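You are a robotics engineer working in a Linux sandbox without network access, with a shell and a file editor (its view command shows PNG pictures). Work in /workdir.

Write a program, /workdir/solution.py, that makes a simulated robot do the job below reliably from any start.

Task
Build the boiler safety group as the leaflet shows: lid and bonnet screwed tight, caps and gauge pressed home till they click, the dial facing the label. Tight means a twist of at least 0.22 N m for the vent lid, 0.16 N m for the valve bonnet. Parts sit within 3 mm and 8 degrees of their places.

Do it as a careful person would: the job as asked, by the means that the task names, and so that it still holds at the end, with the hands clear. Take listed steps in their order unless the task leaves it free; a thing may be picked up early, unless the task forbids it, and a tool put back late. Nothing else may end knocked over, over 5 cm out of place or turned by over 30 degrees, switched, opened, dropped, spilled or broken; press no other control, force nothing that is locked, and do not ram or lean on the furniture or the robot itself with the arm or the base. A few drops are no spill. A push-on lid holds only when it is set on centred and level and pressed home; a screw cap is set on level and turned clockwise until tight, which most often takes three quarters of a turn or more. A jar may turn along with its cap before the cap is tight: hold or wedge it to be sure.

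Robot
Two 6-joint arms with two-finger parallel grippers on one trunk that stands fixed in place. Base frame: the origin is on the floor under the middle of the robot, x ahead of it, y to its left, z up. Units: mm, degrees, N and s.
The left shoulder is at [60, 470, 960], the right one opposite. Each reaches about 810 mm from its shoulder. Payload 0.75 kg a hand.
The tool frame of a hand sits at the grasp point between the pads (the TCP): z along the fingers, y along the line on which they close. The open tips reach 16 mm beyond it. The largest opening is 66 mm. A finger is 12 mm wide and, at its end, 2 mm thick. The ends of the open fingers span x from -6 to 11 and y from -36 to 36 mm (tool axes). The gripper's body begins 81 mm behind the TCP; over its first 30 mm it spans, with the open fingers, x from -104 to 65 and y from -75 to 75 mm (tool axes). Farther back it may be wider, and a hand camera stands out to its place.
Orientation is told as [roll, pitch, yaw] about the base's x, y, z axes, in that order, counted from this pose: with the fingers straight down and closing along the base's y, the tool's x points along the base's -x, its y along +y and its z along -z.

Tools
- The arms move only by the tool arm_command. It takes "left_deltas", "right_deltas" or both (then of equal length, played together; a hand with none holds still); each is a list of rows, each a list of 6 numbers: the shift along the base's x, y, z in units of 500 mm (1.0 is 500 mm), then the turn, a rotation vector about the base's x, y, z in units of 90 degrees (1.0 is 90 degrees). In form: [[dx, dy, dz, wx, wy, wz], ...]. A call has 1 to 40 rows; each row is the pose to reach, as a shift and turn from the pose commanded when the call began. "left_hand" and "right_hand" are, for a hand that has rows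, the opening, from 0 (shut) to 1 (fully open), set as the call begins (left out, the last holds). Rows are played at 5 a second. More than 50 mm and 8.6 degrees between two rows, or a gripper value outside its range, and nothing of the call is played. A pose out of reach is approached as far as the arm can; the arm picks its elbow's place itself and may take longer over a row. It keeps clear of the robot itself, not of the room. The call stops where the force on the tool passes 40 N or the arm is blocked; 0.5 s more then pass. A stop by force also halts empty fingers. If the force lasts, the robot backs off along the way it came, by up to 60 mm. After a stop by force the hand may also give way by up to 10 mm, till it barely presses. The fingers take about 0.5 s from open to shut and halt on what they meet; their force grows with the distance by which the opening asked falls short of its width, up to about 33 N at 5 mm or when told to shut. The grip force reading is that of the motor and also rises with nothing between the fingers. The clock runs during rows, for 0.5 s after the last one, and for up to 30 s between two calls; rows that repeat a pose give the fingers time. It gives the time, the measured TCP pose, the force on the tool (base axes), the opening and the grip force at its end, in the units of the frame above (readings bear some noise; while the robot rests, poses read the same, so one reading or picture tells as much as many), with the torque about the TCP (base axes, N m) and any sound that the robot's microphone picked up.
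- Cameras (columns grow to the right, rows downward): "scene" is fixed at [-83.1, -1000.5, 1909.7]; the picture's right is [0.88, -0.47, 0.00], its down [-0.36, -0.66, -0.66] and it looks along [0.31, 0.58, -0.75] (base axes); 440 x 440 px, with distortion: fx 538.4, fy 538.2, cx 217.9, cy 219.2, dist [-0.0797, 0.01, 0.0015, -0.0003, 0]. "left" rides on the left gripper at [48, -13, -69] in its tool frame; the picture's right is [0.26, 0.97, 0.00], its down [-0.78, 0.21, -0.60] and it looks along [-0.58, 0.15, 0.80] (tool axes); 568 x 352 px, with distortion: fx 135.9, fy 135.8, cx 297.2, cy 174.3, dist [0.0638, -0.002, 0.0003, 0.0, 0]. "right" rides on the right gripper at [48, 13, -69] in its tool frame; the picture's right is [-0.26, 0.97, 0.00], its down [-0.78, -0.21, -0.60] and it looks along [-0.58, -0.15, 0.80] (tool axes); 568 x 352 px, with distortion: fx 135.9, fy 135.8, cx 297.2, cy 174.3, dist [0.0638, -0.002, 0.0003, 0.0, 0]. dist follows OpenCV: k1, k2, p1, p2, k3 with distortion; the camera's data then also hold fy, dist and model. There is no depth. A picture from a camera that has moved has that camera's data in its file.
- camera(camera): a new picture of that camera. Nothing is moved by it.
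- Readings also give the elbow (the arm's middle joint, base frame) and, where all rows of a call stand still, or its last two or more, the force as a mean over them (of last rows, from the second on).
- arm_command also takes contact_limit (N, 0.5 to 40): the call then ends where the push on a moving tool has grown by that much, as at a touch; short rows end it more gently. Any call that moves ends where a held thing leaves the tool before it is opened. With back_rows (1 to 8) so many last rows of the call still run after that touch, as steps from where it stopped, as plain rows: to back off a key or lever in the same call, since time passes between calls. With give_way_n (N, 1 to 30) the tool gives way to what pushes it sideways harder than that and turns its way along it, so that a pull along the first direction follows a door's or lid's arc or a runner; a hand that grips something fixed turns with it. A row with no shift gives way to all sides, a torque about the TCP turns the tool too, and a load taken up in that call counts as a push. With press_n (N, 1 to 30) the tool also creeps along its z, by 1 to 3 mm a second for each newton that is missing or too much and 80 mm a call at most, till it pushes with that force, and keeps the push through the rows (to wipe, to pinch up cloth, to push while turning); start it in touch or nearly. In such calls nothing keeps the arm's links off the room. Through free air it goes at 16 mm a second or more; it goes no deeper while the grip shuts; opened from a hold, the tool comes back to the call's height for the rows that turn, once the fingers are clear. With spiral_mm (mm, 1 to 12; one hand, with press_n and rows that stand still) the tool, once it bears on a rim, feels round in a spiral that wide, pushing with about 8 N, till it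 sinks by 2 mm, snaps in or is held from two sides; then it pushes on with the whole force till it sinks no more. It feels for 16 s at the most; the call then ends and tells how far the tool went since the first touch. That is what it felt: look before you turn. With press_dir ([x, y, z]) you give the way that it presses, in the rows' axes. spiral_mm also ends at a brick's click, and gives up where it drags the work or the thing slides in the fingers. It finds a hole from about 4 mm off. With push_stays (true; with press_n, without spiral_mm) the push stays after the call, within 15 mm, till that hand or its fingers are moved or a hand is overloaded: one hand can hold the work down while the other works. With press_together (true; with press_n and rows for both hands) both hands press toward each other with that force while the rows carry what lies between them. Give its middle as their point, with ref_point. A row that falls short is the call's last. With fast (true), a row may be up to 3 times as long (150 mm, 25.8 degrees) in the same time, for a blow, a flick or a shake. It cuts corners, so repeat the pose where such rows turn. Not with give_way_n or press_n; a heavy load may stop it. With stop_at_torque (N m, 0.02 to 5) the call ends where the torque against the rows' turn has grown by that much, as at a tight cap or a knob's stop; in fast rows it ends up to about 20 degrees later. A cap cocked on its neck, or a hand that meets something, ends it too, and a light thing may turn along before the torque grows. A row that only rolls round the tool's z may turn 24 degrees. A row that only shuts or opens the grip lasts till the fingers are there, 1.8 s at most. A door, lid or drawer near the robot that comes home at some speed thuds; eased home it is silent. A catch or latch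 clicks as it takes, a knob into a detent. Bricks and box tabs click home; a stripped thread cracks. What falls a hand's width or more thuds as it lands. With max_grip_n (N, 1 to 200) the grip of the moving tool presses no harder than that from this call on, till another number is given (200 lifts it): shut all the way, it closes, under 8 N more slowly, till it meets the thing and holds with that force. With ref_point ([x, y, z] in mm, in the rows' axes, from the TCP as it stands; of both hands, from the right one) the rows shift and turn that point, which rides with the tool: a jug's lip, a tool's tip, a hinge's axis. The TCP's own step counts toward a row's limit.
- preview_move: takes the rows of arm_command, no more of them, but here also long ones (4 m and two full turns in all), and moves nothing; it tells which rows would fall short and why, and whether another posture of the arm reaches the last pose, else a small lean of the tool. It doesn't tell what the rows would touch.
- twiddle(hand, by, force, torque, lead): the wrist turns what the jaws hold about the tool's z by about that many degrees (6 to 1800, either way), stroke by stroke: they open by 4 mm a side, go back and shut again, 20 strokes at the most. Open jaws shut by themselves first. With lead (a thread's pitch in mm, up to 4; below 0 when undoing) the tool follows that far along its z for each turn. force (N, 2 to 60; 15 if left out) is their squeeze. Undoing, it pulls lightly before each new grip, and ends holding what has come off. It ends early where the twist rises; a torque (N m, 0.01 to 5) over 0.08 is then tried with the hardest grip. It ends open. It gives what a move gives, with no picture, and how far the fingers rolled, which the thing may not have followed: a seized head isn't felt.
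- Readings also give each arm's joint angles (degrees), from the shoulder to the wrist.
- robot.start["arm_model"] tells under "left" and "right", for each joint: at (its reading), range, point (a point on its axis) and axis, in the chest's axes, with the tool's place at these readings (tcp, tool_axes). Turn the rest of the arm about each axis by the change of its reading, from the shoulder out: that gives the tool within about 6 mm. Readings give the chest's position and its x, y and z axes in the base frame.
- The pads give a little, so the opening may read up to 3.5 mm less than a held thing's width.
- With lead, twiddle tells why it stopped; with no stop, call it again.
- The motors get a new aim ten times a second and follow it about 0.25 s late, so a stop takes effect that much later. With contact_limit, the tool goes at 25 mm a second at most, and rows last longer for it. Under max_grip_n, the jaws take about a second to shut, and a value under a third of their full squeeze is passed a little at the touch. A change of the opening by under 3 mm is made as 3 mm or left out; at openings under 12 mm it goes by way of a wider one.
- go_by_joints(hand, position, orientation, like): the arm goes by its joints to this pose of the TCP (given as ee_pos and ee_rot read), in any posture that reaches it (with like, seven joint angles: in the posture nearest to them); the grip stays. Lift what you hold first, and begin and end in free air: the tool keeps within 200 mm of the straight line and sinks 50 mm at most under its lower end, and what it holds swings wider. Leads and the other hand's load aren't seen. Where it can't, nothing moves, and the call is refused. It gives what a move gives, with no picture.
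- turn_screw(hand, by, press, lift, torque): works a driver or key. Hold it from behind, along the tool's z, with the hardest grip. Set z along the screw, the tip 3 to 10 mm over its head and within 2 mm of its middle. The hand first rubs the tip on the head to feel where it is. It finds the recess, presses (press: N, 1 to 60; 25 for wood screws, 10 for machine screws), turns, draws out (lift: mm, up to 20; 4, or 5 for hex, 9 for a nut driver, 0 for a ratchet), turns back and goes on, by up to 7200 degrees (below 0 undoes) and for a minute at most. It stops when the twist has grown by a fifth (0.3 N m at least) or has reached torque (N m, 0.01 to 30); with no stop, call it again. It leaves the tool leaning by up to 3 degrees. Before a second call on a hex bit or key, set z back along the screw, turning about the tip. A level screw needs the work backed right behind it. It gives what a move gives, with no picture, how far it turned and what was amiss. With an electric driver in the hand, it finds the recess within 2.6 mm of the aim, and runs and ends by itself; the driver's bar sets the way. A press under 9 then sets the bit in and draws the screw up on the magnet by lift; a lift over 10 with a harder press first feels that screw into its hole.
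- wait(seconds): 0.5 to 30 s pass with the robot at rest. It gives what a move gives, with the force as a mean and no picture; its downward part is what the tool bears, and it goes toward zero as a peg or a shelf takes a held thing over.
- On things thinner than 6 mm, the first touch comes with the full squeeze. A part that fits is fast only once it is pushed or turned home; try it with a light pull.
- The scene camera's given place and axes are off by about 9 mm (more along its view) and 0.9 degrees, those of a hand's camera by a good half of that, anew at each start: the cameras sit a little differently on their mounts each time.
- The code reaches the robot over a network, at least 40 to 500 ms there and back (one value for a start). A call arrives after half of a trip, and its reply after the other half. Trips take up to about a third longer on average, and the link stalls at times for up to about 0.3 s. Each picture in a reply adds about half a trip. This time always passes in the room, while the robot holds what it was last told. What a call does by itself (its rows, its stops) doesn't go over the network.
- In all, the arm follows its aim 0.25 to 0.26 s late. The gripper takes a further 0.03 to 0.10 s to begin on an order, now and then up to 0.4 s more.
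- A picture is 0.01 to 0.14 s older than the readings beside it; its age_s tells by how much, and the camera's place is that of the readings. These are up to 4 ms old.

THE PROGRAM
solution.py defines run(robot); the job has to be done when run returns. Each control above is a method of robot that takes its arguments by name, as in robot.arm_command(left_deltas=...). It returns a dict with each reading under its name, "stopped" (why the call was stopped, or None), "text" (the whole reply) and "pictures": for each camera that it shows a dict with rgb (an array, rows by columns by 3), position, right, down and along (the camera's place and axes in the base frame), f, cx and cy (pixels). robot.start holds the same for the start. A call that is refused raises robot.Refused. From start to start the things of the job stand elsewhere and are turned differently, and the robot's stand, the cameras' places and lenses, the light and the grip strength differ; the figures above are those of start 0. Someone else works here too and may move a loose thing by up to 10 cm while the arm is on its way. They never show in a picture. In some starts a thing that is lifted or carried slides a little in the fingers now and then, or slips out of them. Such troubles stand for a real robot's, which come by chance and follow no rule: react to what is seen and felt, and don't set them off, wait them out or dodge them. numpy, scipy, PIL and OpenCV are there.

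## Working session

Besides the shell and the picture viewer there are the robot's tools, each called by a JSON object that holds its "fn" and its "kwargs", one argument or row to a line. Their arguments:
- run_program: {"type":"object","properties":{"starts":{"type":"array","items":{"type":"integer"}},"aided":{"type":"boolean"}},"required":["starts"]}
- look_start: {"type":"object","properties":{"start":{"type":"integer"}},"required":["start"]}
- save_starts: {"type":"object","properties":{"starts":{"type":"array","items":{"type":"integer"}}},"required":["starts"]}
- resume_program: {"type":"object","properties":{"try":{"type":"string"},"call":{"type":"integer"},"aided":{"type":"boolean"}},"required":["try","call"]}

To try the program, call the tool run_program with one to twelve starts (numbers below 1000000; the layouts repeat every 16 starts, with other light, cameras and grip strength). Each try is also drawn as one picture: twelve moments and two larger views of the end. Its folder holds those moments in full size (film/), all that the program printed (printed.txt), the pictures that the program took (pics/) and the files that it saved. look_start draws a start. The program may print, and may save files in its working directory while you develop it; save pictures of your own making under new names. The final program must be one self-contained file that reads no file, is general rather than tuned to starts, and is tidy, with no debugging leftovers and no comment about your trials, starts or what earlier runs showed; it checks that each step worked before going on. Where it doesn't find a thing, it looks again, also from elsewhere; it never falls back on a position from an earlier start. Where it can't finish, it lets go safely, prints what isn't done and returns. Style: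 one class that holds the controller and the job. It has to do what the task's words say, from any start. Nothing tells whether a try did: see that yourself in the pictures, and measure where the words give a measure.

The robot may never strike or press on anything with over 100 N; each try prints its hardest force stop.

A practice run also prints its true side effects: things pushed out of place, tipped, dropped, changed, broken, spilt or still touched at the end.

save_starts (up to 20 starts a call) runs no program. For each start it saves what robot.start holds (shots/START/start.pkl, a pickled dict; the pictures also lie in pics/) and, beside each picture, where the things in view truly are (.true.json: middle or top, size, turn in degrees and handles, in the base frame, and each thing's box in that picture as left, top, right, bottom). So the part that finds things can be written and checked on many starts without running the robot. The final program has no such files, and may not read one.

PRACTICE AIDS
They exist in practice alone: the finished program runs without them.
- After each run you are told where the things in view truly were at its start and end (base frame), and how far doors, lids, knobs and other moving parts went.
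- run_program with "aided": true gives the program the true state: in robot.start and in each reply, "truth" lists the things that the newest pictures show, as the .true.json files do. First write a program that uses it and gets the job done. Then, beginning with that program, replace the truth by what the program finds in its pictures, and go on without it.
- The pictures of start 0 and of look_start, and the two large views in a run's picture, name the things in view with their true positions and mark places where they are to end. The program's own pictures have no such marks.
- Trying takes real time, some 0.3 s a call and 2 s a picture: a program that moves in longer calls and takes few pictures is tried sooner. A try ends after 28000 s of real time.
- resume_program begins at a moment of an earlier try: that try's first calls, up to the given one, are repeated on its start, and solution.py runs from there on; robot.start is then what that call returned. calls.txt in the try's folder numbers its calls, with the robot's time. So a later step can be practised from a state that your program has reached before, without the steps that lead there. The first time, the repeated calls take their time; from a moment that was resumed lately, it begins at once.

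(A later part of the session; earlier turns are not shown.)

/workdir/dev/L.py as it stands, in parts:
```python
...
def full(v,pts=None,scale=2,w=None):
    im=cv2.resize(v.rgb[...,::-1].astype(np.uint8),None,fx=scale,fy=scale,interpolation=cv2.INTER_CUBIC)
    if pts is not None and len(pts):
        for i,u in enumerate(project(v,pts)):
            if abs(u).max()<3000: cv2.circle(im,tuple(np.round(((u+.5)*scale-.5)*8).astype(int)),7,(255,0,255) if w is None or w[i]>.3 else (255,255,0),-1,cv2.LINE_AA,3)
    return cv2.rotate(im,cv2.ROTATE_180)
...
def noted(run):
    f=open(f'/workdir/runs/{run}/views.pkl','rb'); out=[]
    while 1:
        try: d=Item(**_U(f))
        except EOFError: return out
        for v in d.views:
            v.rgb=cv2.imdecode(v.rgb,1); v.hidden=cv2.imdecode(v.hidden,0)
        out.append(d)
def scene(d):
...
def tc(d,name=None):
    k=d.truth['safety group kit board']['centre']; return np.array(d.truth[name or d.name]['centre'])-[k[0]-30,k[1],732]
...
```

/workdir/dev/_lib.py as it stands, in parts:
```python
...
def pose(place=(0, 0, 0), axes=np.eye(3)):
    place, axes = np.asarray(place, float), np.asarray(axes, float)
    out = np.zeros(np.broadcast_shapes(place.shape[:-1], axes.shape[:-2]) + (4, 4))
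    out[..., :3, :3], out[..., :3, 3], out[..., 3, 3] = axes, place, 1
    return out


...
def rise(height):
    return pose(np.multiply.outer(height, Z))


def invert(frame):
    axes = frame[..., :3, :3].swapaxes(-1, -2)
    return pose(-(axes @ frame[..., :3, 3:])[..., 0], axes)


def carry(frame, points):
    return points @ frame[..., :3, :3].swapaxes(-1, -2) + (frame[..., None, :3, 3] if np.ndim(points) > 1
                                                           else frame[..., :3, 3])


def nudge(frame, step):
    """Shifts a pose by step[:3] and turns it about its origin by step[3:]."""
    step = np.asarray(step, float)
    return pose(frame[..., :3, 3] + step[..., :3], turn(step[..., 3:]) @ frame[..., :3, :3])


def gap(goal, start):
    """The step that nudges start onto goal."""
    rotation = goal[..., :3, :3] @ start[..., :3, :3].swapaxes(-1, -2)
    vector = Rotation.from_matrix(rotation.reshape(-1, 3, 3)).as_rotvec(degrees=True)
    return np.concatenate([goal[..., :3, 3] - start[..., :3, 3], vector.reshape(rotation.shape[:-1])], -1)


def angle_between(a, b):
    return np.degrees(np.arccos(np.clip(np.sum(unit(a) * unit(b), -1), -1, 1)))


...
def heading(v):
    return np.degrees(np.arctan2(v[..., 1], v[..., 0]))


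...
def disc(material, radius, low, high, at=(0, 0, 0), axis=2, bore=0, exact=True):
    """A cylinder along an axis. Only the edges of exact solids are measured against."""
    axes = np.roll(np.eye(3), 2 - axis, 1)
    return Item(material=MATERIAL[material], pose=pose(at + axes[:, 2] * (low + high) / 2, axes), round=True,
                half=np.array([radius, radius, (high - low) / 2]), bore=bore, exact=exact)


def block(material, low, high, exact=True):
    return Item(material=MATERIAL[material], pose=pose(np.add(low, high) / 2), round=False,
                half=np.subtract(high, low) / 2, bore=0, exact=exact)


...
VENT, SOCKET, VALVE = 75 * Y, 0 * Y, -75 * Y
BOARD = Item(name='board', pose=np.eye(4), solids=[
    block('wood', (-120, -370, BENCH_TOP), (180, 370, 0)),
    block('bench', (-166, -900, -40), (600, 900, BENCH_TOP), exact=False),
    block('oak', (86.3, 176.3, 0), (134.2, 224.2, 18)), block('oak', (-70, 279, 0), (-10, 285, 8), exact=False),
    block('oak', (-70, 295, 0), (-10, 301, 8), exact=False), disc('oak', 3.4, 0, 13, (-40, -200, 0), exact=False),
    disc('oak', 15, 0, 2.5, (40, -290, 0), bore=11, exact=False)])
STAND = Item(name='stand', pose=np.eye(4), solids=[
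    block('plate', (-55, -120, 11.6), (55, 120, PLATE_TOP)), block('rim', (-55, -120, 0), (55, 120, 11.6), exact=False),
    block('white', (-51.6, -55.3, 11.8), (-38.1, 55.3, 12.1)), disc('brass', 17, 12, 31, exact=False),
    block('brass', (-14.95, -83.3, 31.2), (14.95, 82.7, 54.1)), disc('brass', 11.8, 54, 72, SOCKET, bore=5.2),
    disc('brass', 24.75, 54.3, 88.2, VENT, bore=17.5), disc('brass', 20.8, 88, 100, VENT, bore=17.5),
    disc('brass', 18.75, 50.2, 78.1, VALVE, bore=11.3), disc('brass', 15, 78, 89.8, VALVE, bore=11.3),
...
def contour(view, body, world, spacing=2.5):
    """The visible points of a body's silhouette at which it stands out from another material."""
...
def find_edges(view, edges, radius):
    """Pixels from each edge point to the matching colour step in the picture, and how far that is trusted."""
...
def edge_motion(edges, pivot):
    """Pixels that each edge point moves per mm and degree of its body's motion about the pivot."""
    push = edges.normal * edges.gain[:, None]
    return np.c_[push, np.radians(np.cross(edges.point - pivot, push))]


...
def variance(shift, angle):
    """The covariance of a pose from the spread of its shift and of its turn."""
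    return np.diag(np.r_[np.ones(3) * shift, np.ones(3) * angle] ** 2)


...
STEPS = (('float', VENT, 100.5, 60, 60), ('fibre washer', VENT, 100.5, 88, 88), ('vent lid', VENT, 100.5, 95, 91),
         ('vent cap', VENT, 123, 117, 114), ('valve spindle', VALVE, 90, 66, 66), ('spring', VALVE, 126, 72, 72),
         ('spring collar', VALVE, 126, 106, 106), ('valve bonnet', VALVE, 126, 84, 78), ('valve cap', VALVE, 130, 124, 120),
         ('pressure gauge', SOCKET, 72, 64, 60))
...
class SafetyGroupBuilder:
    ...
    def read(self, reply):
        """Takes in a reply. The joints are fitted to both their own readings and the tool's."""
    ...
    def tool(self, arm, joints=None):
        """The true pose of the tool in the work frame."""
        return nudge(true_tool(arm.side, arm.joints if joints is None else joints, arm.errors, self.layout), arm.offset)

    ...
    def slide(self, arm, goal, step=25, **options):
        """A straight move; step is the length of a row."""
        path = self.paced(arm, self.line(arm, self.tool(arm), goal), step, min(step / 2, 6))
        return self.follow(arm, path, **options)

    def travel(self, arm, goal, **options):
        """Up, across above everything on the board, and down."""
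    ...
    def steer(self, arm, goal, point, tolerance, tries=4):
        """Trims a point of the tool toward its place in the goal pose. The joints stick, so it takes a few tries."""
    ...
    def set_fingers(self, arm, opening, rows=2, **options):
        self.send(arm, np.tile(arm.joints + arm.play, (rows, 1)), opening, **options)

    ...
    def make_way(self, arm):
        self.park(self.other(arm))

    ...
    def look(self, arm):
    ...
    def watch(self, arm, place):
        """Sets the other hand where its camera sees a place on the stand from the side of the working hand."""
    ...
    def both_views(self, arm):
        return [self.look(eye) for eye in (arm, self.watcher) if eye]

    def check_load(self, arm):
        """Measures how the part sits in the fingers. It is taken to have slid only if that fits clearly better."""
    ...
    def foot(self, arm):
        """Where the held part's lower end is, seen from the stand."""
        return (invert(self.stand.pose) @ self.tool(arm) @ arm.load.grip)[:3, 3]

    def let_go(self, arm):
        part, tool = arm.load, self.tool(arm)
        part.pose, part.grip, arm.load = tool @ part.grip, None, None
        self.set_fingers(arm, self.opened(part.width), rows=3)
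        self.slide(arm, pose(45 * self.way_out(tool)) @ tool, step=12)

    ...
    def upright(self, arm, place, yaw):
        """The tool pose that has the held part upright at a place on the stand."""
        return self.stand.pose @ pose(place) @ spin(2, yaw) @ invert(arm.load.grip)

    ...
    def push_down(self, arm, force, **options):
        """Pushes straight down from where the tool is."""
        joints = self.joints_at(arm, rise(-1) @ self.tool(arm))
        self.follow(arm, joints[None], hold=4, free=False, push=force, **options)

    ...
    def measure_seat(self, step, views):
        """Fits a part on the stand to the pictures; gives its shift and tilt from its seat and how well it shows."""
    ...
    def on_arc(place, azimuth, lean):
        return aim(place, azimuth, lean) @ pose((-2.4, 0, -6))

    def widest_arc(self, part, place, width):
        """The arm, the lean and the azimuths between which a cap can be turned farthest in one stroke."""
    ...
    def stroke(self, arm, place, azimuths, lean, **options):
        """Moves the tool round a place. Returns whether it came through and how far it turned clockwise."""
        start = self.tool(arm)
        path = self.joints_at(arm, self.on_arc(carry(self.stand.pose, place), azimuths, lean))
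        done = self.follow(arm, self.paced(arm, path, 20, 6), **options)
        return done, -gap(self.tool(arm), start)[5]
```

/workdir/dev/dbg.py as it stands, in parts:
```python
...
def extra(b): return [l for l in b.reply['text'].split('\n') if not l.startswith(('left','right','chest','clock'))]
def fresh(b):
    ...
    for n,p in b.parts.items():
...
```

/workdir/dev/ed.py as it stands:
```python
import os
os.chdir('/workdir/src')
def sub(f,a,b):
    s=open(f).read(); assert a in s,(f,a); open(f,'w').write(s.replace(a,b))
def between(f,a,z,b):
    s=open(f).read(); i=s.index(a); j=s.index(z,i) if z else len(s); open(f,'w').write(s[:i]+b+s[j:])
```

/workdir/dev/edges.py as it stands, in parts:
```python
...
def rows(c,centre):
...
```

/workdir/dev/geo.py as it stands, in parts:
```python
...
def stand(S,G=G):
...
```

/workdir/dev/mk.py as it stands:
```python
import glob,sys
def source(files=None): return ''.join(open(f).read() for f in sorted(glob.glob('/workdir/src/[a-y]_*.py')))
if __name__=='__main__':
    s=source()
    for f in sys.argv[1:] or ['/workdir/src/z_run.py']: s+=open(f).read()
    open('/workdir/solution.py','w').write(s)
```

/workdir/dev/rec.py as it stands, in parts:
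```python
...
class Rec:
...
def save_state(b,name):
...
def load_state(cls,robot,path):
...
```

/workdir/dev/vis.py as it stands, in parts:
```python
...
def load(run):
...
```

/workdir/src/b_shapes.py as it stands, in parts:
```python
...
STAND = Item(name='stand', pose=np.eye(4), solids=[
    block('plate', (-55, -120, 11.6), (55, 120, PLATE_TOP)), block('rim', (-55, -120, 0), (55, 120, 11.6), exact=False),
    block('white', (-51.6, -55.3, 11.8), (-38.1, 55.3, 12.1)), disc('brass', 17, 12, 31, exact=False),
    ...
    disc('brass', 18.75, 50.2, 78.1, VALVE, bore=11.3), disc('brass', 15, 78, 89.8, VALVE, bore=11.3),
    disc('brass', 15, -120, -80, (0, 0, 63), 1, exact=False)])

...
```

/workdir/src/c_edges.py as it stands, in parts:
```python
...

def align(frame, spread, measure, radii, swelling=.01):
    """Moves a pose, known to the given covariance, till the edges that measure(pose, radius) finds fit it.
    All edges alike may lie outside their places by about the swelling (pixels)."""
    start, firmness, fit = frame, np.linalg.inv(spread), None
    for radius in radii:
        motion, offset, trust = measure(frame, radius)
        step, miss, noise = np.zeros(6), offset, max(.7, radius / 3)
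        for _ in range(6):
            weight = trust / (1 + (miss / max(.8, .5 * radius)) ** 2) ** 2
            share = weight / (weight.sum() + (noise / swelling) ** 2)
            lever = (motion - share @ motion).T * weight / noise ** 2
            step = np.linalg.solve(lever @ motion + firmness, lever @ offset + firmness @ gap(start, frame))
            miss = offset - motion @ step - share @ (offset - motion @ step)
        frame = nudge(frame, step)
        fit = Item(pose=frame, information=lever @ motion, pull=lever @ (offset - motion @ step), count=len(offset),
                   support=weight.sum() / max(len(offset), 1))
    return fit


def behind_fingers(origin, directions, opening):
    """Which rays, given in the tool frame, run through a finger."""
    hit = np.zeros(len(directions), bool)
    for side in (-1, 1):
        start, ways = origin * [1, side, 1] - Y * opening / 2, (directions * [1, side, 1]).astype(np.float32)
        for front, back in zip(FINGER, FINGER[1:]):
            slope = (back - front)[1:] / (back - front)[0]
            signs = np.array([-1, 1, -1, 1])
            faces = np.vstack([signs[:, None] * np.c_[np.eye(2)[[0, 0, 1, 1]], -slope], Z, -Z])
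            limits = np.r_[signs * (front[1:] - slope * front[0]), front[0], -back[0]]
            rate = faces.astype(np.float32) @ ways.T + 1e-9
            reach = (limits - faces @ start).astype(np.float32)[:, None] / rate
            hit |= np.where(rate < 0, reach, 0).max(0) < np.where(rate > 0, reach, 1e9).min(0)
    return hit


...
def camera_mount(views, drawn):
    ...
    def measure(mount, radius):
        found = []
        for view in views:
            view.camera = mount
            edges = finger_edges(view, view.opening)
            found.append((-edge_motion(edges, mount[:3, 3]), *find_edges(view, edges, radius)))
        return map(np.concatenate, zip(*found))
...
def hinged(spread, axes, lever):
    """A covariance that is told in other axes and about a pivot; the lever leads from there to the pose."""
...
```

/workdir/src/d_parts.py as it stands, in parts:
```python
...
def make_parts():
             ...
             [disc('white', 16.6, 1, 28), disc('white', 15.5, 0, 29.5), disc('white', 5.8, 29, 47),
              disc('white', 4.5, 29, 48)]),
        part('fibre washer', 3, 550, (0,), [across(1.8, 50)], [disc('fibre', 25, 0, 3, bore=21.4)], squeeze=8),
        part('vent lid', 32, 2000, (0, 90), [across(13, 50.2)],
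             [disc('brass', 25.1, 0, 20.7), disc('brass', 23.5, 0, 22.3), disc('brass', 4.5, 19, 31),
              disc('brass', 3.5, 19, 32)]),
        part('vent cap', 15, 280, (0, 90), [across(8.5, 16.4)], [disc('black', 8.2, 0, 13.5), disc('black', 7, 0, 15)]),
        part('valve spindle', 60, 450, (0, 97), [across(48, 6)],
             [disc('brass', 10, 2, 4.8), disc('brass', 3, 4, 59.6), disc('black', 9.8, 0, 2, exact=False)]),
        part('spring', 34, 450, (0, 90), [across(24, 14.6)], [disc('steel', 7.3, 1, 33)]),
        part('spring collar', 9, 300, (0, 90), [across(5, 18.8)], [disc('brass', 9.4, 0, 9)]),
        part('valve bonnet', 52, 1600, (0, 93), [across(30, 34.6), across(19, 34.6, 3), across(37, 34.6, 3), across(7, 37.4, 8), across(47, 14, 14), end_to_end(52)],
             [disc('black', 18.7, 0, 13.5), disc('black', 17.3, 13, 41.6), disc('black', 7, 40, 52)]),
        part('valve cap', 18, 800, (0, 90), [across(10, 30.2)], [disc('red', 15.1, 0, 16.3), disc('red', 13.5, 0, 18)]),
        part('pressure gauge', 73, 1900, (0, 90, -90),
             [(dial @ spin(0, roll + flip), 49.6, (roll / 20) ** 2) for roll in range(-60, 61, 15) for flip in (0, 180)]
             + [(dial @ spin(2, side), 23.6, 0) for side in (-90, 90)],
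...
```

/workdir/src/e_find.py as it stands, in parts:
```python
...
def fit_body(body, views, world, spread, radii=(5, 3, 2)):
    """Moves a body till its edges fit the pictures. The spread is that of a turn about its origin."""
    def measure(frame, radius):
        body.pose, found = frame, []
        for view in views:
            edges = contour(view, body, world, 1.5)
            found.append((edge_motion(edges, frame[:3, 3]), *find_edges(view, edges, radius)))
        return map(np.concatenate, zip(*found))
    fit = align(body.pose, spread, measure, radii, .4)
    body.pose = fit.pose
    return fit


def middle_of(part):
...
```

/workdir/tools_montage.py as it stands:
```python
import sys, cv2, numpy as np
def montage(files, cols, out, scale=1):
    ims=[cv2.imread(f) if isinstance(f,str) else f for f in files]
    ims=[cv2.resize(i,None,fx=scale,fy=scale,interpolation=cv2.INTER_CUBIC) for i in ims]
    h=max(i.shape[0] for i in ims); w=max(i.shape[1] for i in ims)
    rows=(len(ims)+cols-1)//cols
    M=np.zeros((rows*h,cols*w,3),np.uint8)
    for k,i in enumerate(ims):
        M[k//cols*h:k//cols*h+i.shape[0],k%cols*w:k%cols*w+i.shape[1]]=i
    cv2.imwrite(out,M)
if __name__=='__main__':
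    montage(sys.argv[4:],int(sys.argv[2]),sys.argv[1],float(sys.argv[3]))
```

View /workdir/v/a.png

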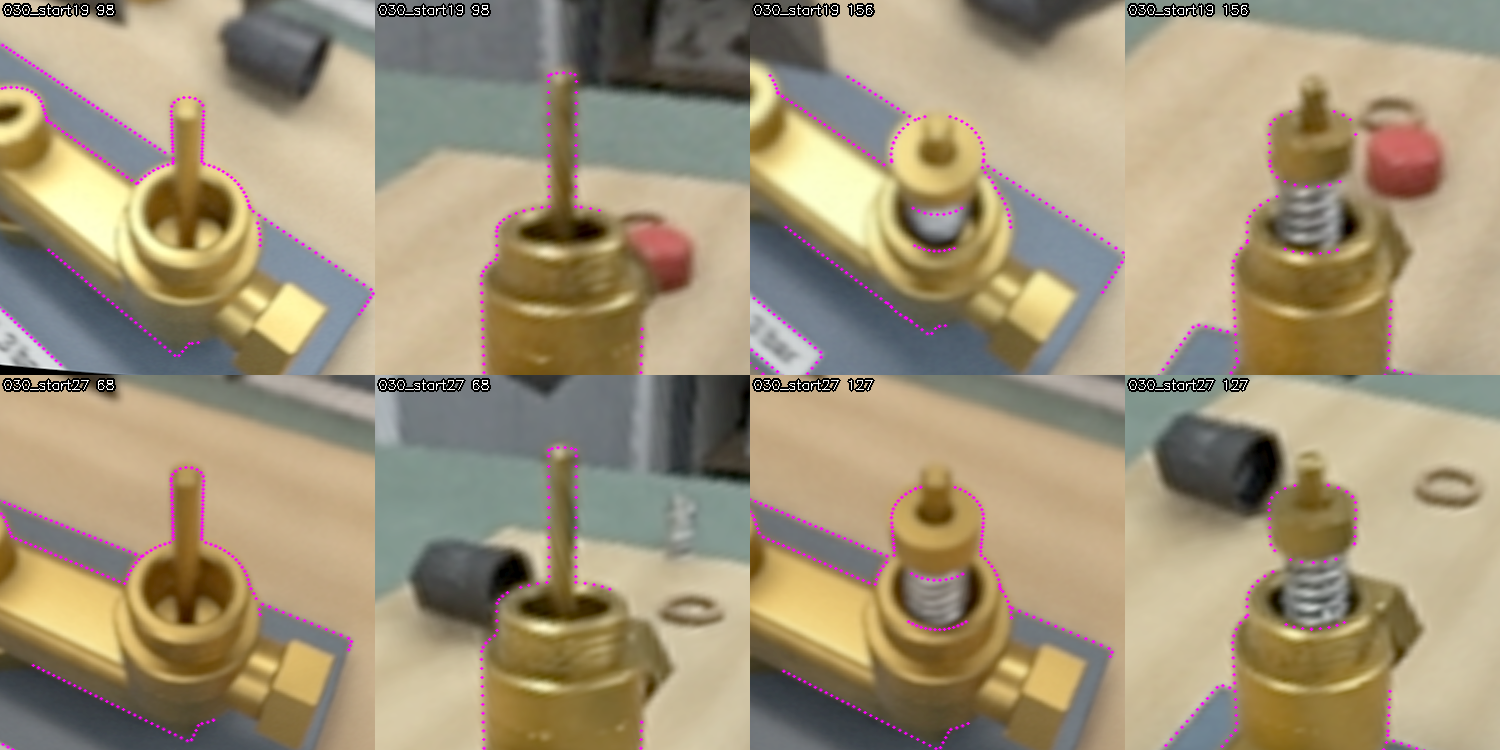

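```bash
cd /workdir/dev; cat > g7.py <<'E'
from L import *
import copy
V=[]
for run in ['030_start19','030_start27','030_start16','028_start0']+[f'029_start{s}' for s in (20,22,23,24,27,28,29,30,31)]:
    D=noted(run); seen=set()
    for d in D:
        if run=='030_start19' and d.n>60: continue
        if d.tag=='load' and (d.name,d.tag) in seen: continue
        seen.add((d.name,d.tag))
        if min(np.linalg.norm(v.camera[:3,3]-60*Z) for v in d.views)>270: continue
        if d.tag=='data': d.poses={d.name:d.poses[d.name]}
        p,w=scene(d)
        for v in d.views:
            if np.linalg.norm(v.camera[:3,3]-60*Z)<290: v.rgb=v.rgb.astype(np.uint8); v.arm=None; v.rest=[Item(pose=x.pose,solids=x.solids) for x in w[2:]]; V.append(v)
print(len(V)); pickle.dump(V,open('standviews.pkl','wb'))
E
python g7.py
cat > g8.py <<'E'
from L import *
from scipy.optimize import least_squares
V=pickle.load(open('standviews.pkl','rb'))[::1]
P=dict(lx0=-51.6,lx1=-38.1,ly=55.3,bx=14.95,by0=-83.3,by1=82.7,bz0=31.2,bz1=54.1,br=3.,sr=11.8,sz=72,cr=24.75,cz0=54.3,cz1=88.2,nr=20.8,nz=100,vr=18.75,vz0=50.2,vz1=78.1,wr=15,wz=89.8,px=55,py=120,pz=12)
if os.path.exists('standp.pkl'): P.update(pickle.load(open('standp.pkl','rb')))
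def model(lx0,lx1,ly,bx,by0,by1,bz0,bz1,br,sr,sz,cr,cz0,cz1,nr,nz,vr,vz0,vz1,wr,wz,px,py,pz):
    return Item(name='stand',pose=np.eye(4),solids=[
    block('plate',(-px,-py,pz-.4),(px,py,pz)),block('rim',(-px,-py,0),(px,py,pz-.4),exact=False),block('white',(lx0,-ly,11.8),(lx1,ly,12.3)),disc('brass',17,12,31,exact=False),
    block('brass',(-bx,by0,bz0+br),(bx,by1,bz1-br)),block('brass',(-bx+br,by0,bz0),(bx-br,by1,bz1)),disc('brass',sr,54,sz,SOCKET,bore=5.2),
    disc('brass',cr,cz0,cz1,VENT,bore=17.5),disc('brass',nr,88,nz,VENT,bore=17.5),disc('brass',vr,vz0,vz1,VALVE,bore=11.3),disc('brass',wr,78,wz,VALVE,bore=11.3),disc('brass',15,-120,-80,(0,0,63),1,exact=False)])
keys=list(P)
for it in range(int(sys.argv[1])):
    S=model(**P); D=[model(**dict(P,**{k:P[k]+.01})) for k in keys]; H=np.eye(len(keys))*4; g=np.zeros(len(keys)); stats={}; moves=[]
    for v in V:
        u=Item(**vars(v)); u.rgb=v.rgb.astype(np.float32); w=[BOARD,S]+v.rest; rows=[]
        e=contour(u,BOARD,w,2.5); o,t=find_edges(u,e,2); rows.append((-edge_motion(e,u.camera[:3,3]),np.zeros((len(o),len(keys))),o,t,'board',e))
        for i,s in enumerate(S.solids):
            if not s.exact: continue
            e=contour(u,Item(pose=np.eye(4),solids=[s]),w,2); 
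            if not len(e.point): continue
            o,t=find_edges(u,e,2); loc=carry(invert(s.pose),e.point)/s.half
            J=np.array([np.sum((carry(m.solids[i].pose,loc*m.solids[i].half)-e.point)*e.normal,1)*e.gain/.01 for m in D]).T
            rows.append((-edge_motion(e,u.camera[:3,3]),J,o,t,i,e))
        A,J,o,t=[np.concatenate([r[k] for r in rows]) for k in range(4)]; x=np.zeros(6); pr=np.linalg.inv(variance(1.5,.4))
        if len(o)<60: continue
        for _ in range(5):
            wt=t/(1+((o-A@x)/.7)**2)**2; N=A.T@(A*wt[:,None])/.5+pr; x=np.linalg.solve(N,A.T@(wt*o)/.5)
        B=A.T@(J*wt[:,None])/.5; H+=J.T@(J*wt[:,None])/.5-B.T@np.linalg.solve(N,B); g+=J.T@(wt*(o-A@x))/.5; v.camera=nudge(v.camera,x); moves.append(x)
        for A_,_,o_,t_,i,e in rows:
            r=(o_-A_@x)/e.gain; k=np.digitize(e.normal[:,2],[-.4,.4])
            for j in range(3): stats.setdefault(i,[[],[],[]])[j]+=list(r[(k==j)&(t_>.5)])
    dx=np.linalg.solve(H,g); P={k:round(float(P[k]+d),2) for k,d in zip(keys,dx)}
    print(it,'cam',np.sqrt(np.mean(np.square(moves),0)),'max step %.2f'%abs(dx).max())
print(P); print(dict(zip(keys,np.sqrt(np.diag(np.linalg.inv(H))).round(2).tolist())))
for i,s in stats.items(): print(i,' '.join('%5.2f±%.2f(%d)'%(np.median(a),1.48*np.median(abs(a-np.median(a))),len(a)) if a else '-' for a in s))
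pickle.dump(P,open('standp.pkl','wb'))
E
python g8.py 5
```

```text
134
0 cam [0.2  0.27 0.28 0.05 0.06 0.04] max step 1.06
1 cam [0.17 0.3  0.25 0.04 0.04 0.03] max step 0.55
2 cam [0.11 0.15 0.19 0.03 0.03 0.02] max step 0.36
3 cam [0.07 0.09 0.14 0.02 0.02 0.01] max step 0.33
4 cam [0.07 0.08 0.09 0.01 0.01 0.01] max step 0.26
{'lx0': -51.69, 'lx1': -38.3, 'ly': 55.31, 'bx': 14.94, 'by0': -83.52, 'by1': 83.24, 'bz0': 30.52, 'bz1': 54.27, 'br': 0.44, 'sr': 11.76, 'sz': 71.73, 'cr': 24.78, 'cz0': 54.08, 'cz1': 87.91, 'nr': 20.61, 'nz': 99.92, 'vr': 18.84, 'vz0': 50.08, 'vz1': 77.61, 'wr': 14.92, 'wz': 89.55, 'px': 54.98, 'py': 119.96, 'pz': 11.44}
{'lx0': 0.03, 'lx1': 0.03, 'ly': 0.06, 'bx': 0.03, 'by0': 0.06, 'by1': 0.08, 'bz0': 0.07, 'bz1': 0.07, 'br': 0.07, 'sr': 0.05, 'sz': 0.08, 'cr': 0.02, 'cz0': 0.09, 'cz1': 0.09, 'nr': 0.04, 'nz': 0.06, 'vr': 0.03, 'vz0': 0.15, 'vz1': 0.09, 'wr': 0.04, 'wz': 0.06, 'px': 0.02, 'py': 0.03, 'pz': 0.03}
board -0.11±0.24(772) -0.04±0.23(2072) -0.01±0.18(10208)
0 -0.00±0.18(2618)  0.03±0.20(2497) -0.03±0.17(3405)
2  0.04±0.22(1060)  0.02±0.10(1456)  0.00±0.28(1411)
4  0.03±0.30(1607)  0.06±0.40(1210)  0.10±0.44(610)
5  0.05±0.34(1852)  0.31±0.40(194)  0.03±0.27(703)
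6 - -0.07±0.37(243)  0.02±0.35(323)
7  0.01±0.41(238) -0.03±0.27(1054) -0.03±0.52(220)
9 -0.02±0.31(71) -0.03±0.25(701) -0.03±0.39(196)
10 -0.86±0.00(1)  0.02±0.40(344) -0.06±0.82(635)
8 - -0.09±0.29(255) -0.11±0.93(737)
```

```bash
cd /workdir/dev; python - <<'E'
from ed import *
between('b_shapes.py',"    block('plate', (-55","    disc('brass', 15, -120",'''    block('plate', (-55, -120, 11.1), (55, 120, 11.5)), block('rim', (-55, -120, 0), (55, 120, 11.1), exact=False),
    block('white', (-51.7, -55.3, 11.3), (-38.3, 55.3, 12.3)), disc('brass', 17, 11, 31, exact=False),
    block('brass', (-14.95, -83.5, 30.7), (14.95, 83.2, 54.1)), disc('brass', 11.8, 54, 71.7, SOCKET, bore=5.2),
    disc('brass', 24.8, 54.1, 87.9, VENT, bore=17.5), disc('brass', 20.6, 87.5, 99.9, VENT, bore=17.5),
    disc('brass', 18.85, 50.1, 77.6, VALVE, bore=11.3), disc('brass', 14.9, 77, 89.6, VALVE, bore=11.3),
''')
between('c_edges.py','def align(','def behind_fingers','''def align(frame, spread, measure, radii):
    """Moves a pose, known to the given covariance, till the edges that measure(pose, radius) finds fit it.
    Columns of the edges' motion beyond the sixth stand for errors of the measurement, each with a spread of 1."""
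    start, fit = frame, None
    for radius in radii:
        motion, offset, trust = measure(frame, radius)
        step, firmness, noise = np.zeros(motion.shape[1]), np.eye(motion.shape[1]), max(.7, radius / 3)
        firmness[:6, :6] = np.linalg.inv(spread)
        for _ in range(6):
            weight = trust / (1 + ((offset - motion @ step) / max(.8, .5 * radius)) ** 2) ** 2
            lever = motion.T * weight / noise ** 2
            step = np.linalg.solve(lever @ motion + firmness, lever @ offset + firmness[:, :6] @ gap(start, frame))
        frame = nudge(frame, step[:6])
        fit = Item(pose=frame, information=lever @ motion, pull=lever @ (offset - motion @ step), count=len(offset),
                   support=weight.sum() / max(len(offset), 1))
    return fit


''')
between('e_find.py','        for view in views:\n            edges = contour(view, body, world, 1.5)','    body.pose = fit.pose','''        for k, view in enumerate(views):
            edges = contour(view, body, world, 1.5)
            swelling, aiming = np.full(len(edges.point), .3), np.kron(np.eye(len(views))[k], .3 * edges.across)
            found.append((np.c_[edge_motion(edges, frame[:3, 3]), swelling, aiming], *find_edges(view, edges, radius)))
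        return map(np.concatenate, zip(*found))
    fit = align(body.pose, spread, measure, radii)
''')
sub('d_parts.py',"disc('black', 9.8, 0, 2, exact=False)","disc('black', 9.8, 0, 2)")
E
cat > g9.py <<'E'
from L import *
def reloc(v,w):
    def measure(frame,radius):
        v.camera=frame; f=[]
        for body in w[:2]:
            e=contour(v,body,w,2.5); f.append((-edge_motion(e,frame[:3,3]),*find_edges(v,e,radius)))
        return map(np.concatenate,zip(*f))
    v.camera=align(v.camera,variance(.6,.15),measure,(3,2)).pose
for run in sys.argv[1:]:
    for d in noted(run):
        if d.tag!='load' or len(d.views)<2: continue
        p,w=scene(d); c=tc(d); t=d.truth[d.name]
        for v in d.views: reloc(v,w)
        p0=pose((c-middle_of(p)))@p.pose; out=[]
        for sp in (variance(1,2),variance(4,8)):
            p.pose=p0; f=fit_body(p,d.views,w,hinged(sp,np.eye(3),-.7*p.height*Z),(3,2,2)); out+=[(middle_of(p)-c).round(1),'%.0f/%d'%(angle_between(p.pose[:3,2],Z),t['tilt'])]
        print(run[-2:],d.n,d.name[-6:],*out,'%.2f'%f.support)
E
python g9.py 030_start19 030_start27 030_start16
```

```text
19 56 pindle [-0.  -0.3  1. ] 1/1 [-0.1 -0.4  1.2] 1/1 0.69
19 59 pindle [-0.1  0.   1.3] 1/1 [-0.3 -0.2  2.2] 1/1 0.66
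19 65 pindle [0.3 0.2 0.1] 7/6 [0.5 0.4 0.1] 8/6 0.59
19 73 pindle [ 0.  -0.8  1.1] 1/2 [-0.2 -1.1  1.8] 1/2 0.67
19 81 pindle [-0.1 -0.5  1.3] 4/6 [-0.1 -0.6  1.8] 4/6 0.68
19 87 pindle [-1.  -0.5  0.6] 4/5 [-1.2 -0.7  0.9] 4/5 0.70
19 113 spring [0.1 0.2 1.3] 3/1 [-0.4  0.1  1.7] 4/1 0.61
19 116 spring [-0.4 -0.1  0.3] 1/1 [-1.  -0.5  1.3] 5/1 0.61
19 145 collar [1.  0.5 0.1] 0/0 [1.  0.5 0.2] 1/0 0.96
19 148 collar [1.4 0.3 0.8] 1/0 [1.3 0.3 1.1] 6/0 0.90
27 56 pindle [-0.8 -0.8  2. ] 0/1 [-1.4 -1.2  2.5] 1/1 0.75
27 59 pindle [-0.9 -0.6  0.9] 0/1 [-1.4 -0.8  1.2] 1/1 0.71
27 84 spring [ 0.1 -0.2  0.7] 0/1 [-0.5 -0.5  0.8] 3/1 0.65
27 87 spring [0.3 0.1 0.6] 1/1 [-0.  -0.1  0.6] 3/1 0.71
27 115 collar [ 0.4 -0.1  1. ] 2/1 [ 0.3 -0.2  1.1] 3/1 0.86
27 118 collar [ 0.2 -0.2  0.6] 1/0 [ 0.2 -0.2  0.7] 1/0 0.90
16 59 pindle [ 0.5 -0.   0.1] 1/1 [ 0.6 -0.1 -0.1] 1/1 0.51
16 62 pindle [0.2 0.3 1. ] 0/1 [-0.   0.2  1.3] 0/1 0.50
16 70 pindle [ 0.4 -0.7 -0.3] 4/2 [ 1.1 -0.7 -1.4] 6/2 0.48
16 96 spring [ 0.4 -0.6  0.3] 1/1 [ 0.5 -0.6 -0. ] 2/1 0.65
16 99 spring [0.5 0.  0.6] 2/0 [0.1 0.  0.7] 3/0 0.65
```

```bash
cd /workdir/dev; cat >> dbg.py <<'E'
def steps(b): return [Item(part=b.parts[n],site=s,mouth=m,rest=r,home=h) for n,s,m,r,h in STEPS]
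def resumed(robot,path):
    r=Rec(robot); b=fresh(load_state(SafetyGroupBuilder,r,'/workdir/runs/'+path+'.pkl')); b.read(robot.start); b.stand.solids=STAND.solids; return b
def tr(b,name):
    T=b.robot.truth; t=T[name]; s=T['safety group stand']; k=T['safety group kit board']['centre']
    return f"{np.array(t['centre'])-[k[0]-30,k[1],732]} yaw {t['yaw']} tilt {t['tilt']} foot {t['foot_top_z'][0]-732} stand {s['centre'][0]-k[0]+30},{s['centre'][1]-k[1]},{s['yaw']+90}"
E
cat > y3.py <<'E'

def run(robot):
    b=resumed(robot,'030_start19/s7'); m=b.m; arm=m.arm; step=steps(b)[7]; N='valve bonnet'
    yaw=heading(m.end[:3,0]); b.travel(arm,b.upright(arm,VALVE+150*Z,yaw)); b.watch(arm,VALVE+120*Z); b.check_load(arm)
    b.slide(arm,b.upright(arm,VALVE+131*Z,yaw),step=6); b.check_load(arm); print('tool',b.tool(arm)[:3,2],arm.joints.round())
    for z in (120,108,98,94,90,86,82):
        b.slide(arm,b.upright(arm,VALVE+z*Z,yaw),step=3,free=False); print(z,b.foot(arm)-VALVE,arm.force.round(),tr(b,N),*extra(b))
        if z==98: b.check_load(arm); b.steer(arm,b.upright(arm,VALVE+96*Z,yaw),arm.load.grip[:3,3],.7)
    save_state(b,'s8')
    for f in (4,8,12,16,0):
        b.push_down(arm,f); print('push',f,b.foot(arm)-VALVE,arm.force.round(),tr(b,N),tr(b,'spring collar').split('foot')[1][:6],*extra(b))
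    b.let_go(arm); b.measure_seat(step,b.both_views(arm)); print(tr(b,N)); save_state(b,'s9')
E
python mk.py rec.py dbg.py y3.py
```

```text
(no output)
```

{"fn": "resume_program", "kwargs": {
  "try": "030_start19",
  "call": 171,
  "aided": true
}}

```text
start 19: the program ran to its end; ended at 401 s after 26 calls; force stops 0; side effects: none; picture: runs/031_start19/film.png
truly, at the start (base frame, mm): float middle [498.0, 466.0, 744.0], turned -93.0 degrees; fibre washer middle [383.0, 360.0, 741.0], turned -90.0 degrees; valve spindle middle [344.0, -176.0, 762.0], turned -107.0 degrees; spring middle [348.0, -13.0, 749.0], turned -90.0 degrees; spring collar middle [313.0, -115.0, 736.0], turned 55.0 degrees; vent lid middle [578.0, 158.0, 748.0], turned 161.0 degrees; vent cap middle [494.0, 268.0, 739.0], turned 46.0 degrees; valve bonnet middle [558.0, 54.0, 750.0], turned 93.0 degrees; valve cap middle [444.0, -173.0, 741.0], turned -72.0 degrees; pressure gauge middle [565.0, 411.0, 744.0], turned 113.0 degrees; safety group stand middle [423.0, 70.0, 782.0], turned -90.0 degrees; safety group kit board middle [453.0, 70.0, 735.0], turned -90.0 degrees; leaflet middle [730.0, 132.0, 853.0], turned -89.0 degrees
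truly, at the end (base frame, mm): float middle [498.0, 466.0, 744.0], turned -93.0 degrees; fibre washer middle [383.0, 360.0, 741.0], turned -90.0 degrees; vent lid middle [578.0, 158.0, 748.0], turned 161.0 degrees; vent cap middle [494.0, 268.0, 739.0], turned 46.0 degrees; valve bonnet middle [422.0, -6.0, 841.0], turned 173.0 degrees; valve cap middle [444.0, -173.0, 741.0], turned -72.0 degrees; pressure gauge middle [565.0, 411.0, 744.0], turned 113.0 degrees; safety group stand middle [422.0, 69.0, 782.0], turned -90.0 degrees; safety group kit board middle [453.0, 70.0, 735.0], turned -90.0 degrees; leaflet middle [730.0, 132.0, 853.0], turned -89.0 degrees
tool [ 0.83  0.01 -0.56] [-67.  42.  74.  63.  60. -98.]
120 [  0.48   0.74 119.33] [-0.  2.  1.] [  0. -75. 146.] yaw 173.0 tilt 2 foot 119.0 stand -1.0,0.0,0.0
108 [ -0.     0.24 107.2 ] [-1.  1.  2.] [  0. -75. 134.] yaw 173.0 tilt 2 foot 107.0 stand -1.0,0.0,0.0
98 [ 0.06  0.2  97.98] [ 1. -1.  2.] [  0. -75. 124.] yaw 173.0 tilt 1 foot 98.0 stand -1.0,0.0,0.0
94 [-0.16  0.51 94.18] [-1.  4.  2.] [ -1. -75. 121.] yaw 173.0 tilt 2 foot 94.0 stand -1.0,0.0,0.0
90 [-0.43  0.74 89.62] [-1.  3. -0.] [ -2. -75. 116.] yaw 173.0 tilt 2 foot 90.0 stand -1.0,0.0,0.0
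86 [-0.66  0.38 84.46] [ 1. -0.  1.] [ -2. -76. 111.] yaw 173.0 tilt 2 foot 84.0 stand -1.0,0.0,0.0
82 [-0.04  0.03 82.16] [-3.  6.  2.] [ -1. -76. 109.] yaw 172.0 tilt 0 foot 83.0 stand -1.0,0.0,0.0
STATE s8 call 188 t 385.4
push 4 [ 0.14  0.11 81.99] [-2.  1.  8.] [ -1. -76. 109.] yaw 172.0 tilt 0 foot 83.0 stand -1.0,-1.0,0.0  106.0
push 8 [ 0.3  -0.05 82.14] [-1.  1. 12.] [ -1. -76. 109.] yaw 173.0 tilt 0 foot 83.0 stand -1.0,-1.0,0.0  106.0
push 12 [ 0.5  -0.04 82.11] [-2.  4. 16.] [ -1. -76. 109.] yaw 173.0 tilt 0 foot 83.0 stand -1.0,-1.0,0.0  106.0
push 16 [ 0.63 -0.1  81.93] [-0. -1. 20.] [ -1. -76. 109.] yaw 173.0 tilt 0 foot 83.0 stand -1.0,-1.0,0.0  106.0
push 0 [ 0.15 -0.15 81.93] [-1.  4.  5.] [ -1. -76. 109.] yaw 173.0 tilt 0 foot 83.0 stand -1.0,-1.0,0.0  106.0
[ -1. -76. 109.] yaw 173.0 tilt 0 foot 83.0 stand -1.0,-1.0,0.0
STATE s9 call 197 t 399.8
```

```bash
cd /workdir/dev; cat > y4.py <<'E'

def run(robot):
    b=resumed(robot,'031_start19/s9'); step=steps(b)[7]; N='valve bonnet'; part=step.part; P=VALVE+(81+30)*Z; W=34.6
    arm,lean,az=b.widest_arc(part,carry(b.stand.pose,P),W); print(arm.side,lean,az[0],az[-1]); b.make_way(arm)
    g=b.on_arc(carry(b.stand.pose,P),az[0],lean); b.travel(arm,rise(40)@g,opening=W+16,max_grip_n=200); b.look(arm); b.slide(arm,g,step=10); tq=lambda:b.reply[arm.side+'_wrist_torque'][2]
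    for k in range(14):
        b.steer(arm,g,np.array([2.4,0,6]),1,2); b.set_fingers(arm,0,rows=4); t0=tq()
        done,turned=b.stroke(arm,P,az[1:],lean,free=False,stop_at_torque=.2); print(k,done,'%.0f'%turned,t0,tq(),arm.force.round(),tr(b,N)[17:],*[e[:60] for e in extra(b)])
        b.set_fingers(arm,W+16); b.stroke(arm,P+2*Z,az[az>=az[0]-turned][::-1],lean)
        if not done: break
    save_state(b,'s10')
    b.steer(arm,g,np.array([2.4,0,6]),1,2); b.set_fingers(arm,0,rows=4); print(tq(),tr(b,N)[17:])
    for a in range(3,40,3):
        done,turned=b.stroke(arm,P,np.array([az[0]-a]),lean,free=False); print(a,'%.1f'%turned,tq(),arm.force.round(),'%.2f'%arm.play[5],tr(b,N)[17:],*[e[:60] for e in extra(b)])
E
python mk.py rec.py dbg.py y4.py
```

```text
(no output)
```

{"fn": "resume_program", "kwargs": {
  "try": "031_start19",
  "call": 197,
  "aided": true
}}

```text
start 19: the program ran to its end; ended at 684 s after 102 calls; force stops 0; side effects: none; picture: runs/032_start19/film.png
truly, at the start (base frame, mm): float middle [498.0, 466.0, 744.0], turned -93.0 degrees; fibre washer middle [383.0, 360.0, 741.0], turned -90.0 degrees; valve spindle middle [344.0, -176.0, 762.0], turned -107.0 degrees; spring middle [348.0, -13.0, 749.0], turned -90.0 degrees; spring collar middle [313.0, -115.0, 736.0], turned 55.0 degrees; vent lid middle [578.0, 158.0, 748.0], turned 161.0 degrees; vent cap middle [494.0, 268.0, 739.0], turned 46.0 degrees; valve bonnet middle [558.0, 54.0, 750.0], turned 93.0 degrees; valve cap middle [444.0, -173.0, 741.0], turned -72.0 degrees; pressure gauge middle [565.0, 411.0, 744.0], turned 113.0 degrees; safety group stand middle [423.0, 70.0, 782.0], turned -90.0 degrees; safety group kit board middle [453.0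, 70.0, 735.0], turned -90.0 degrees; leaflet middle [730.0, 132.0, 853.0], turned -89.0 degrees
truly, at the end (base frame, mm): float middle [498.0, 466.0, 744.0], turned -93.0 degrees; fibre washer middle [383.0, 362.0, 741.0], turned -90.0 degrees; vent lid middle [579.0, 160.0, 748.0], turned 161.0 degrees; vent cap middle [495.0, 270.0, 739.0], turned 46.0 degrees; valve bonnet middle [466.0, 30.0, 841.0], turned 111.0 degrees; valve cap middle [445.0, -171.0, 741.0], turned -72.0 degrees; pressure gauge middle [565.0, 413.0, 744.0], turned 113.0 degrees; safety group stand middle [449.0, 103.0, 782.0], turned -77.0 degrees; safety group kit board middle [454.0, 73.0, 735.0], turned -90.0 degrees; leaflet middle [730.0, 132.0, 853.0], turned -89.0 degrees; blue thermometer middle [548.0, 574.0, 743.0], turned -90.0 degrees; air vent middle [610.0, 574.0, 762.0], turned -90.0 degrees; red thermometer middle [548.0, 646.0, 743.0], turned -90.0 degrees; square parts block middle [579.0, 610.0, 733.0], turned -90.0 degrees; air vent middle [610.0, 646.0, 762.0], turned -90.0 degrees; blue valve cap middle [533.0, 715.0, 735.0], turned -90.0 degrees
0 foot 83.0 stand 30.0,18.0,13.0
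2 True 139 0.03 -0.07 [2. 3. 1.] yaw 112.0 tilt 0 foot 83.0 stand 30.0,18.0,13.0
3 True 135 0.01 0.02 [-2. -2. -0.] yaw 59.0 tilt 0 foot 82.0 stand 30.0,18.0,13.0
4 True 123 0.06 0.01 [-1. -1.  1.] yaw 115.0 tilt 0 foot 83.0 stand 24.0,30.0,12.0 stops so far: 1
5 True 0 0.0 -0.02 [3. 4. 1.] yaw 115.0 tilt 0 foot 83.0 stand 24.0,30.0,12.0 stops so far: 1
6 True 135 0.0 -0.02 [-2. -4.  0.] yaw 109.0 tilt 0 foot 83.0 stand 24.0,30.0,12.0 stops so far: 1
7 True 127 -0.01 0.02 [-4. -7. -1.] yaw 110.0 tilt 0 foot 83.0 stand 24.0,30.0,12.0 stops so far: 1
8 True 14 0.01 0.02 [-4. -4.  0.] yaw 110.0 tilt 0 foot 83.0 stand 24.0,30.0,12.0 stops so far: 1
9 True 134 0.02 0.0 [-6. -7. -0.] yaw 109.0 tilt 0 foot 83.0 stand 24.0,30.0,12.0 stops so far: 1
10 True 130 0.01 0.03 [-4. -7.  1.] yaw 111.0 tilt 0 foot 83.0 stand 25.0,30.0,13.0 stops so far: 1
11 True 9 0.07 0.04 [-5. -7.  0.] yaw 111.0 tilt 0 foot 83.0 stand 25.0,30.0,13.0 stops so far: 1
12 True 135 0.0 0.04 [-5. -8. -1.] yaw 111.0 tilt 0 foot 83.0 stand 25.0,30.0,13.0 stops so far: 1
13 True 135 0.0 0.02 [-4. -6. -0.] yaw 111.0 tilt 0 foot 83.0 stand 25.0,30.0,13.0 stops so far: 1
STATE s10 call 285 t 661.5
-0.01 yaw 111.0 tilt 0 foot 83.0 stand 25.0,30.0,13.0
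3 2.5 0.02 [ 8.  8. -1.] 0.56 yaw 111.0 tilt 0 foot 83.0 stand 25.0,30.0,13.0 stops so far: 1
6 3.0 0.03 [-6. -7. -0.] 0.47 yaw 111.0 tilt 0 foot 83.0 stand 25.0,30.0,13.0 stops so far: 1
9 3.1 0.0 [ 7.  8. -1.] 0.35 yaw 111.0 tilt 0 foot 83.0 stand 25.0,30.0,13.0 stops so far: 1
12 2.9 -0.04 [ 0. -0.  2.] 0.42 yaw 111.0 tilt 0 foot 83.0 stand 25.0,30.0,13.0 stops so far: 1
15 3.0 -0.02 [-2. -2.  1.] 0.32 yaw 111.0 tilt 0 foot 83.0 stand 25.0,30.0,13.0 stops so far: 1
18 3.1 0.03 [ 7.  9. -2.] 0.27 yaw 111.0 tilt 0 foot 83.0 stand 25.0,30.0,13.0 stops so far: 1
21 3.0 -0.03 [ 6.  7. -0.] 0.23 yaw 111.0 tilt 0 foot 83.0 stand 25.0,30.0,13.0 stops so far: 1
24 2.9 -0.01 [ 2.  3. -3.] 0.38 yaw 111.0 tilt 0 foot 83.0 stand 25.0,30.0,13.0 stops so far: 1
27 3.1 -0.01 [ 6.  7. -1.] 0.25 yaw 111.0 tilt 0 foot 83.0 stand 25.0,30.0,13.0 stops so far: 1
30 2.6 -0.01 [ 6.  6. -1.] 0.71 yaw 111.0 tilt 0 foot 83.0 stand 25.0,30.0,13.0 stops so far: 1
33 3.3 -0.01 [ 7.  8. -1.] 0.53 yaw 111.0 tilt 0 foot 83.0 stand 25.0,30.0,13.0 stops so far: 1
36 3.2 -0.01 [ 6.  8. -0.] 0.40 yaw 111.0 tilt 0 foot 83.0 stand 25.0,30.0,13.0 stops so far: 1
39 3.1 0.04 [ 6.  8. -1.] 0.25 yaw 111.0 tilt 0 foot 83.0 stand 25.0,30.0,13.0 stops so far: 1
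```

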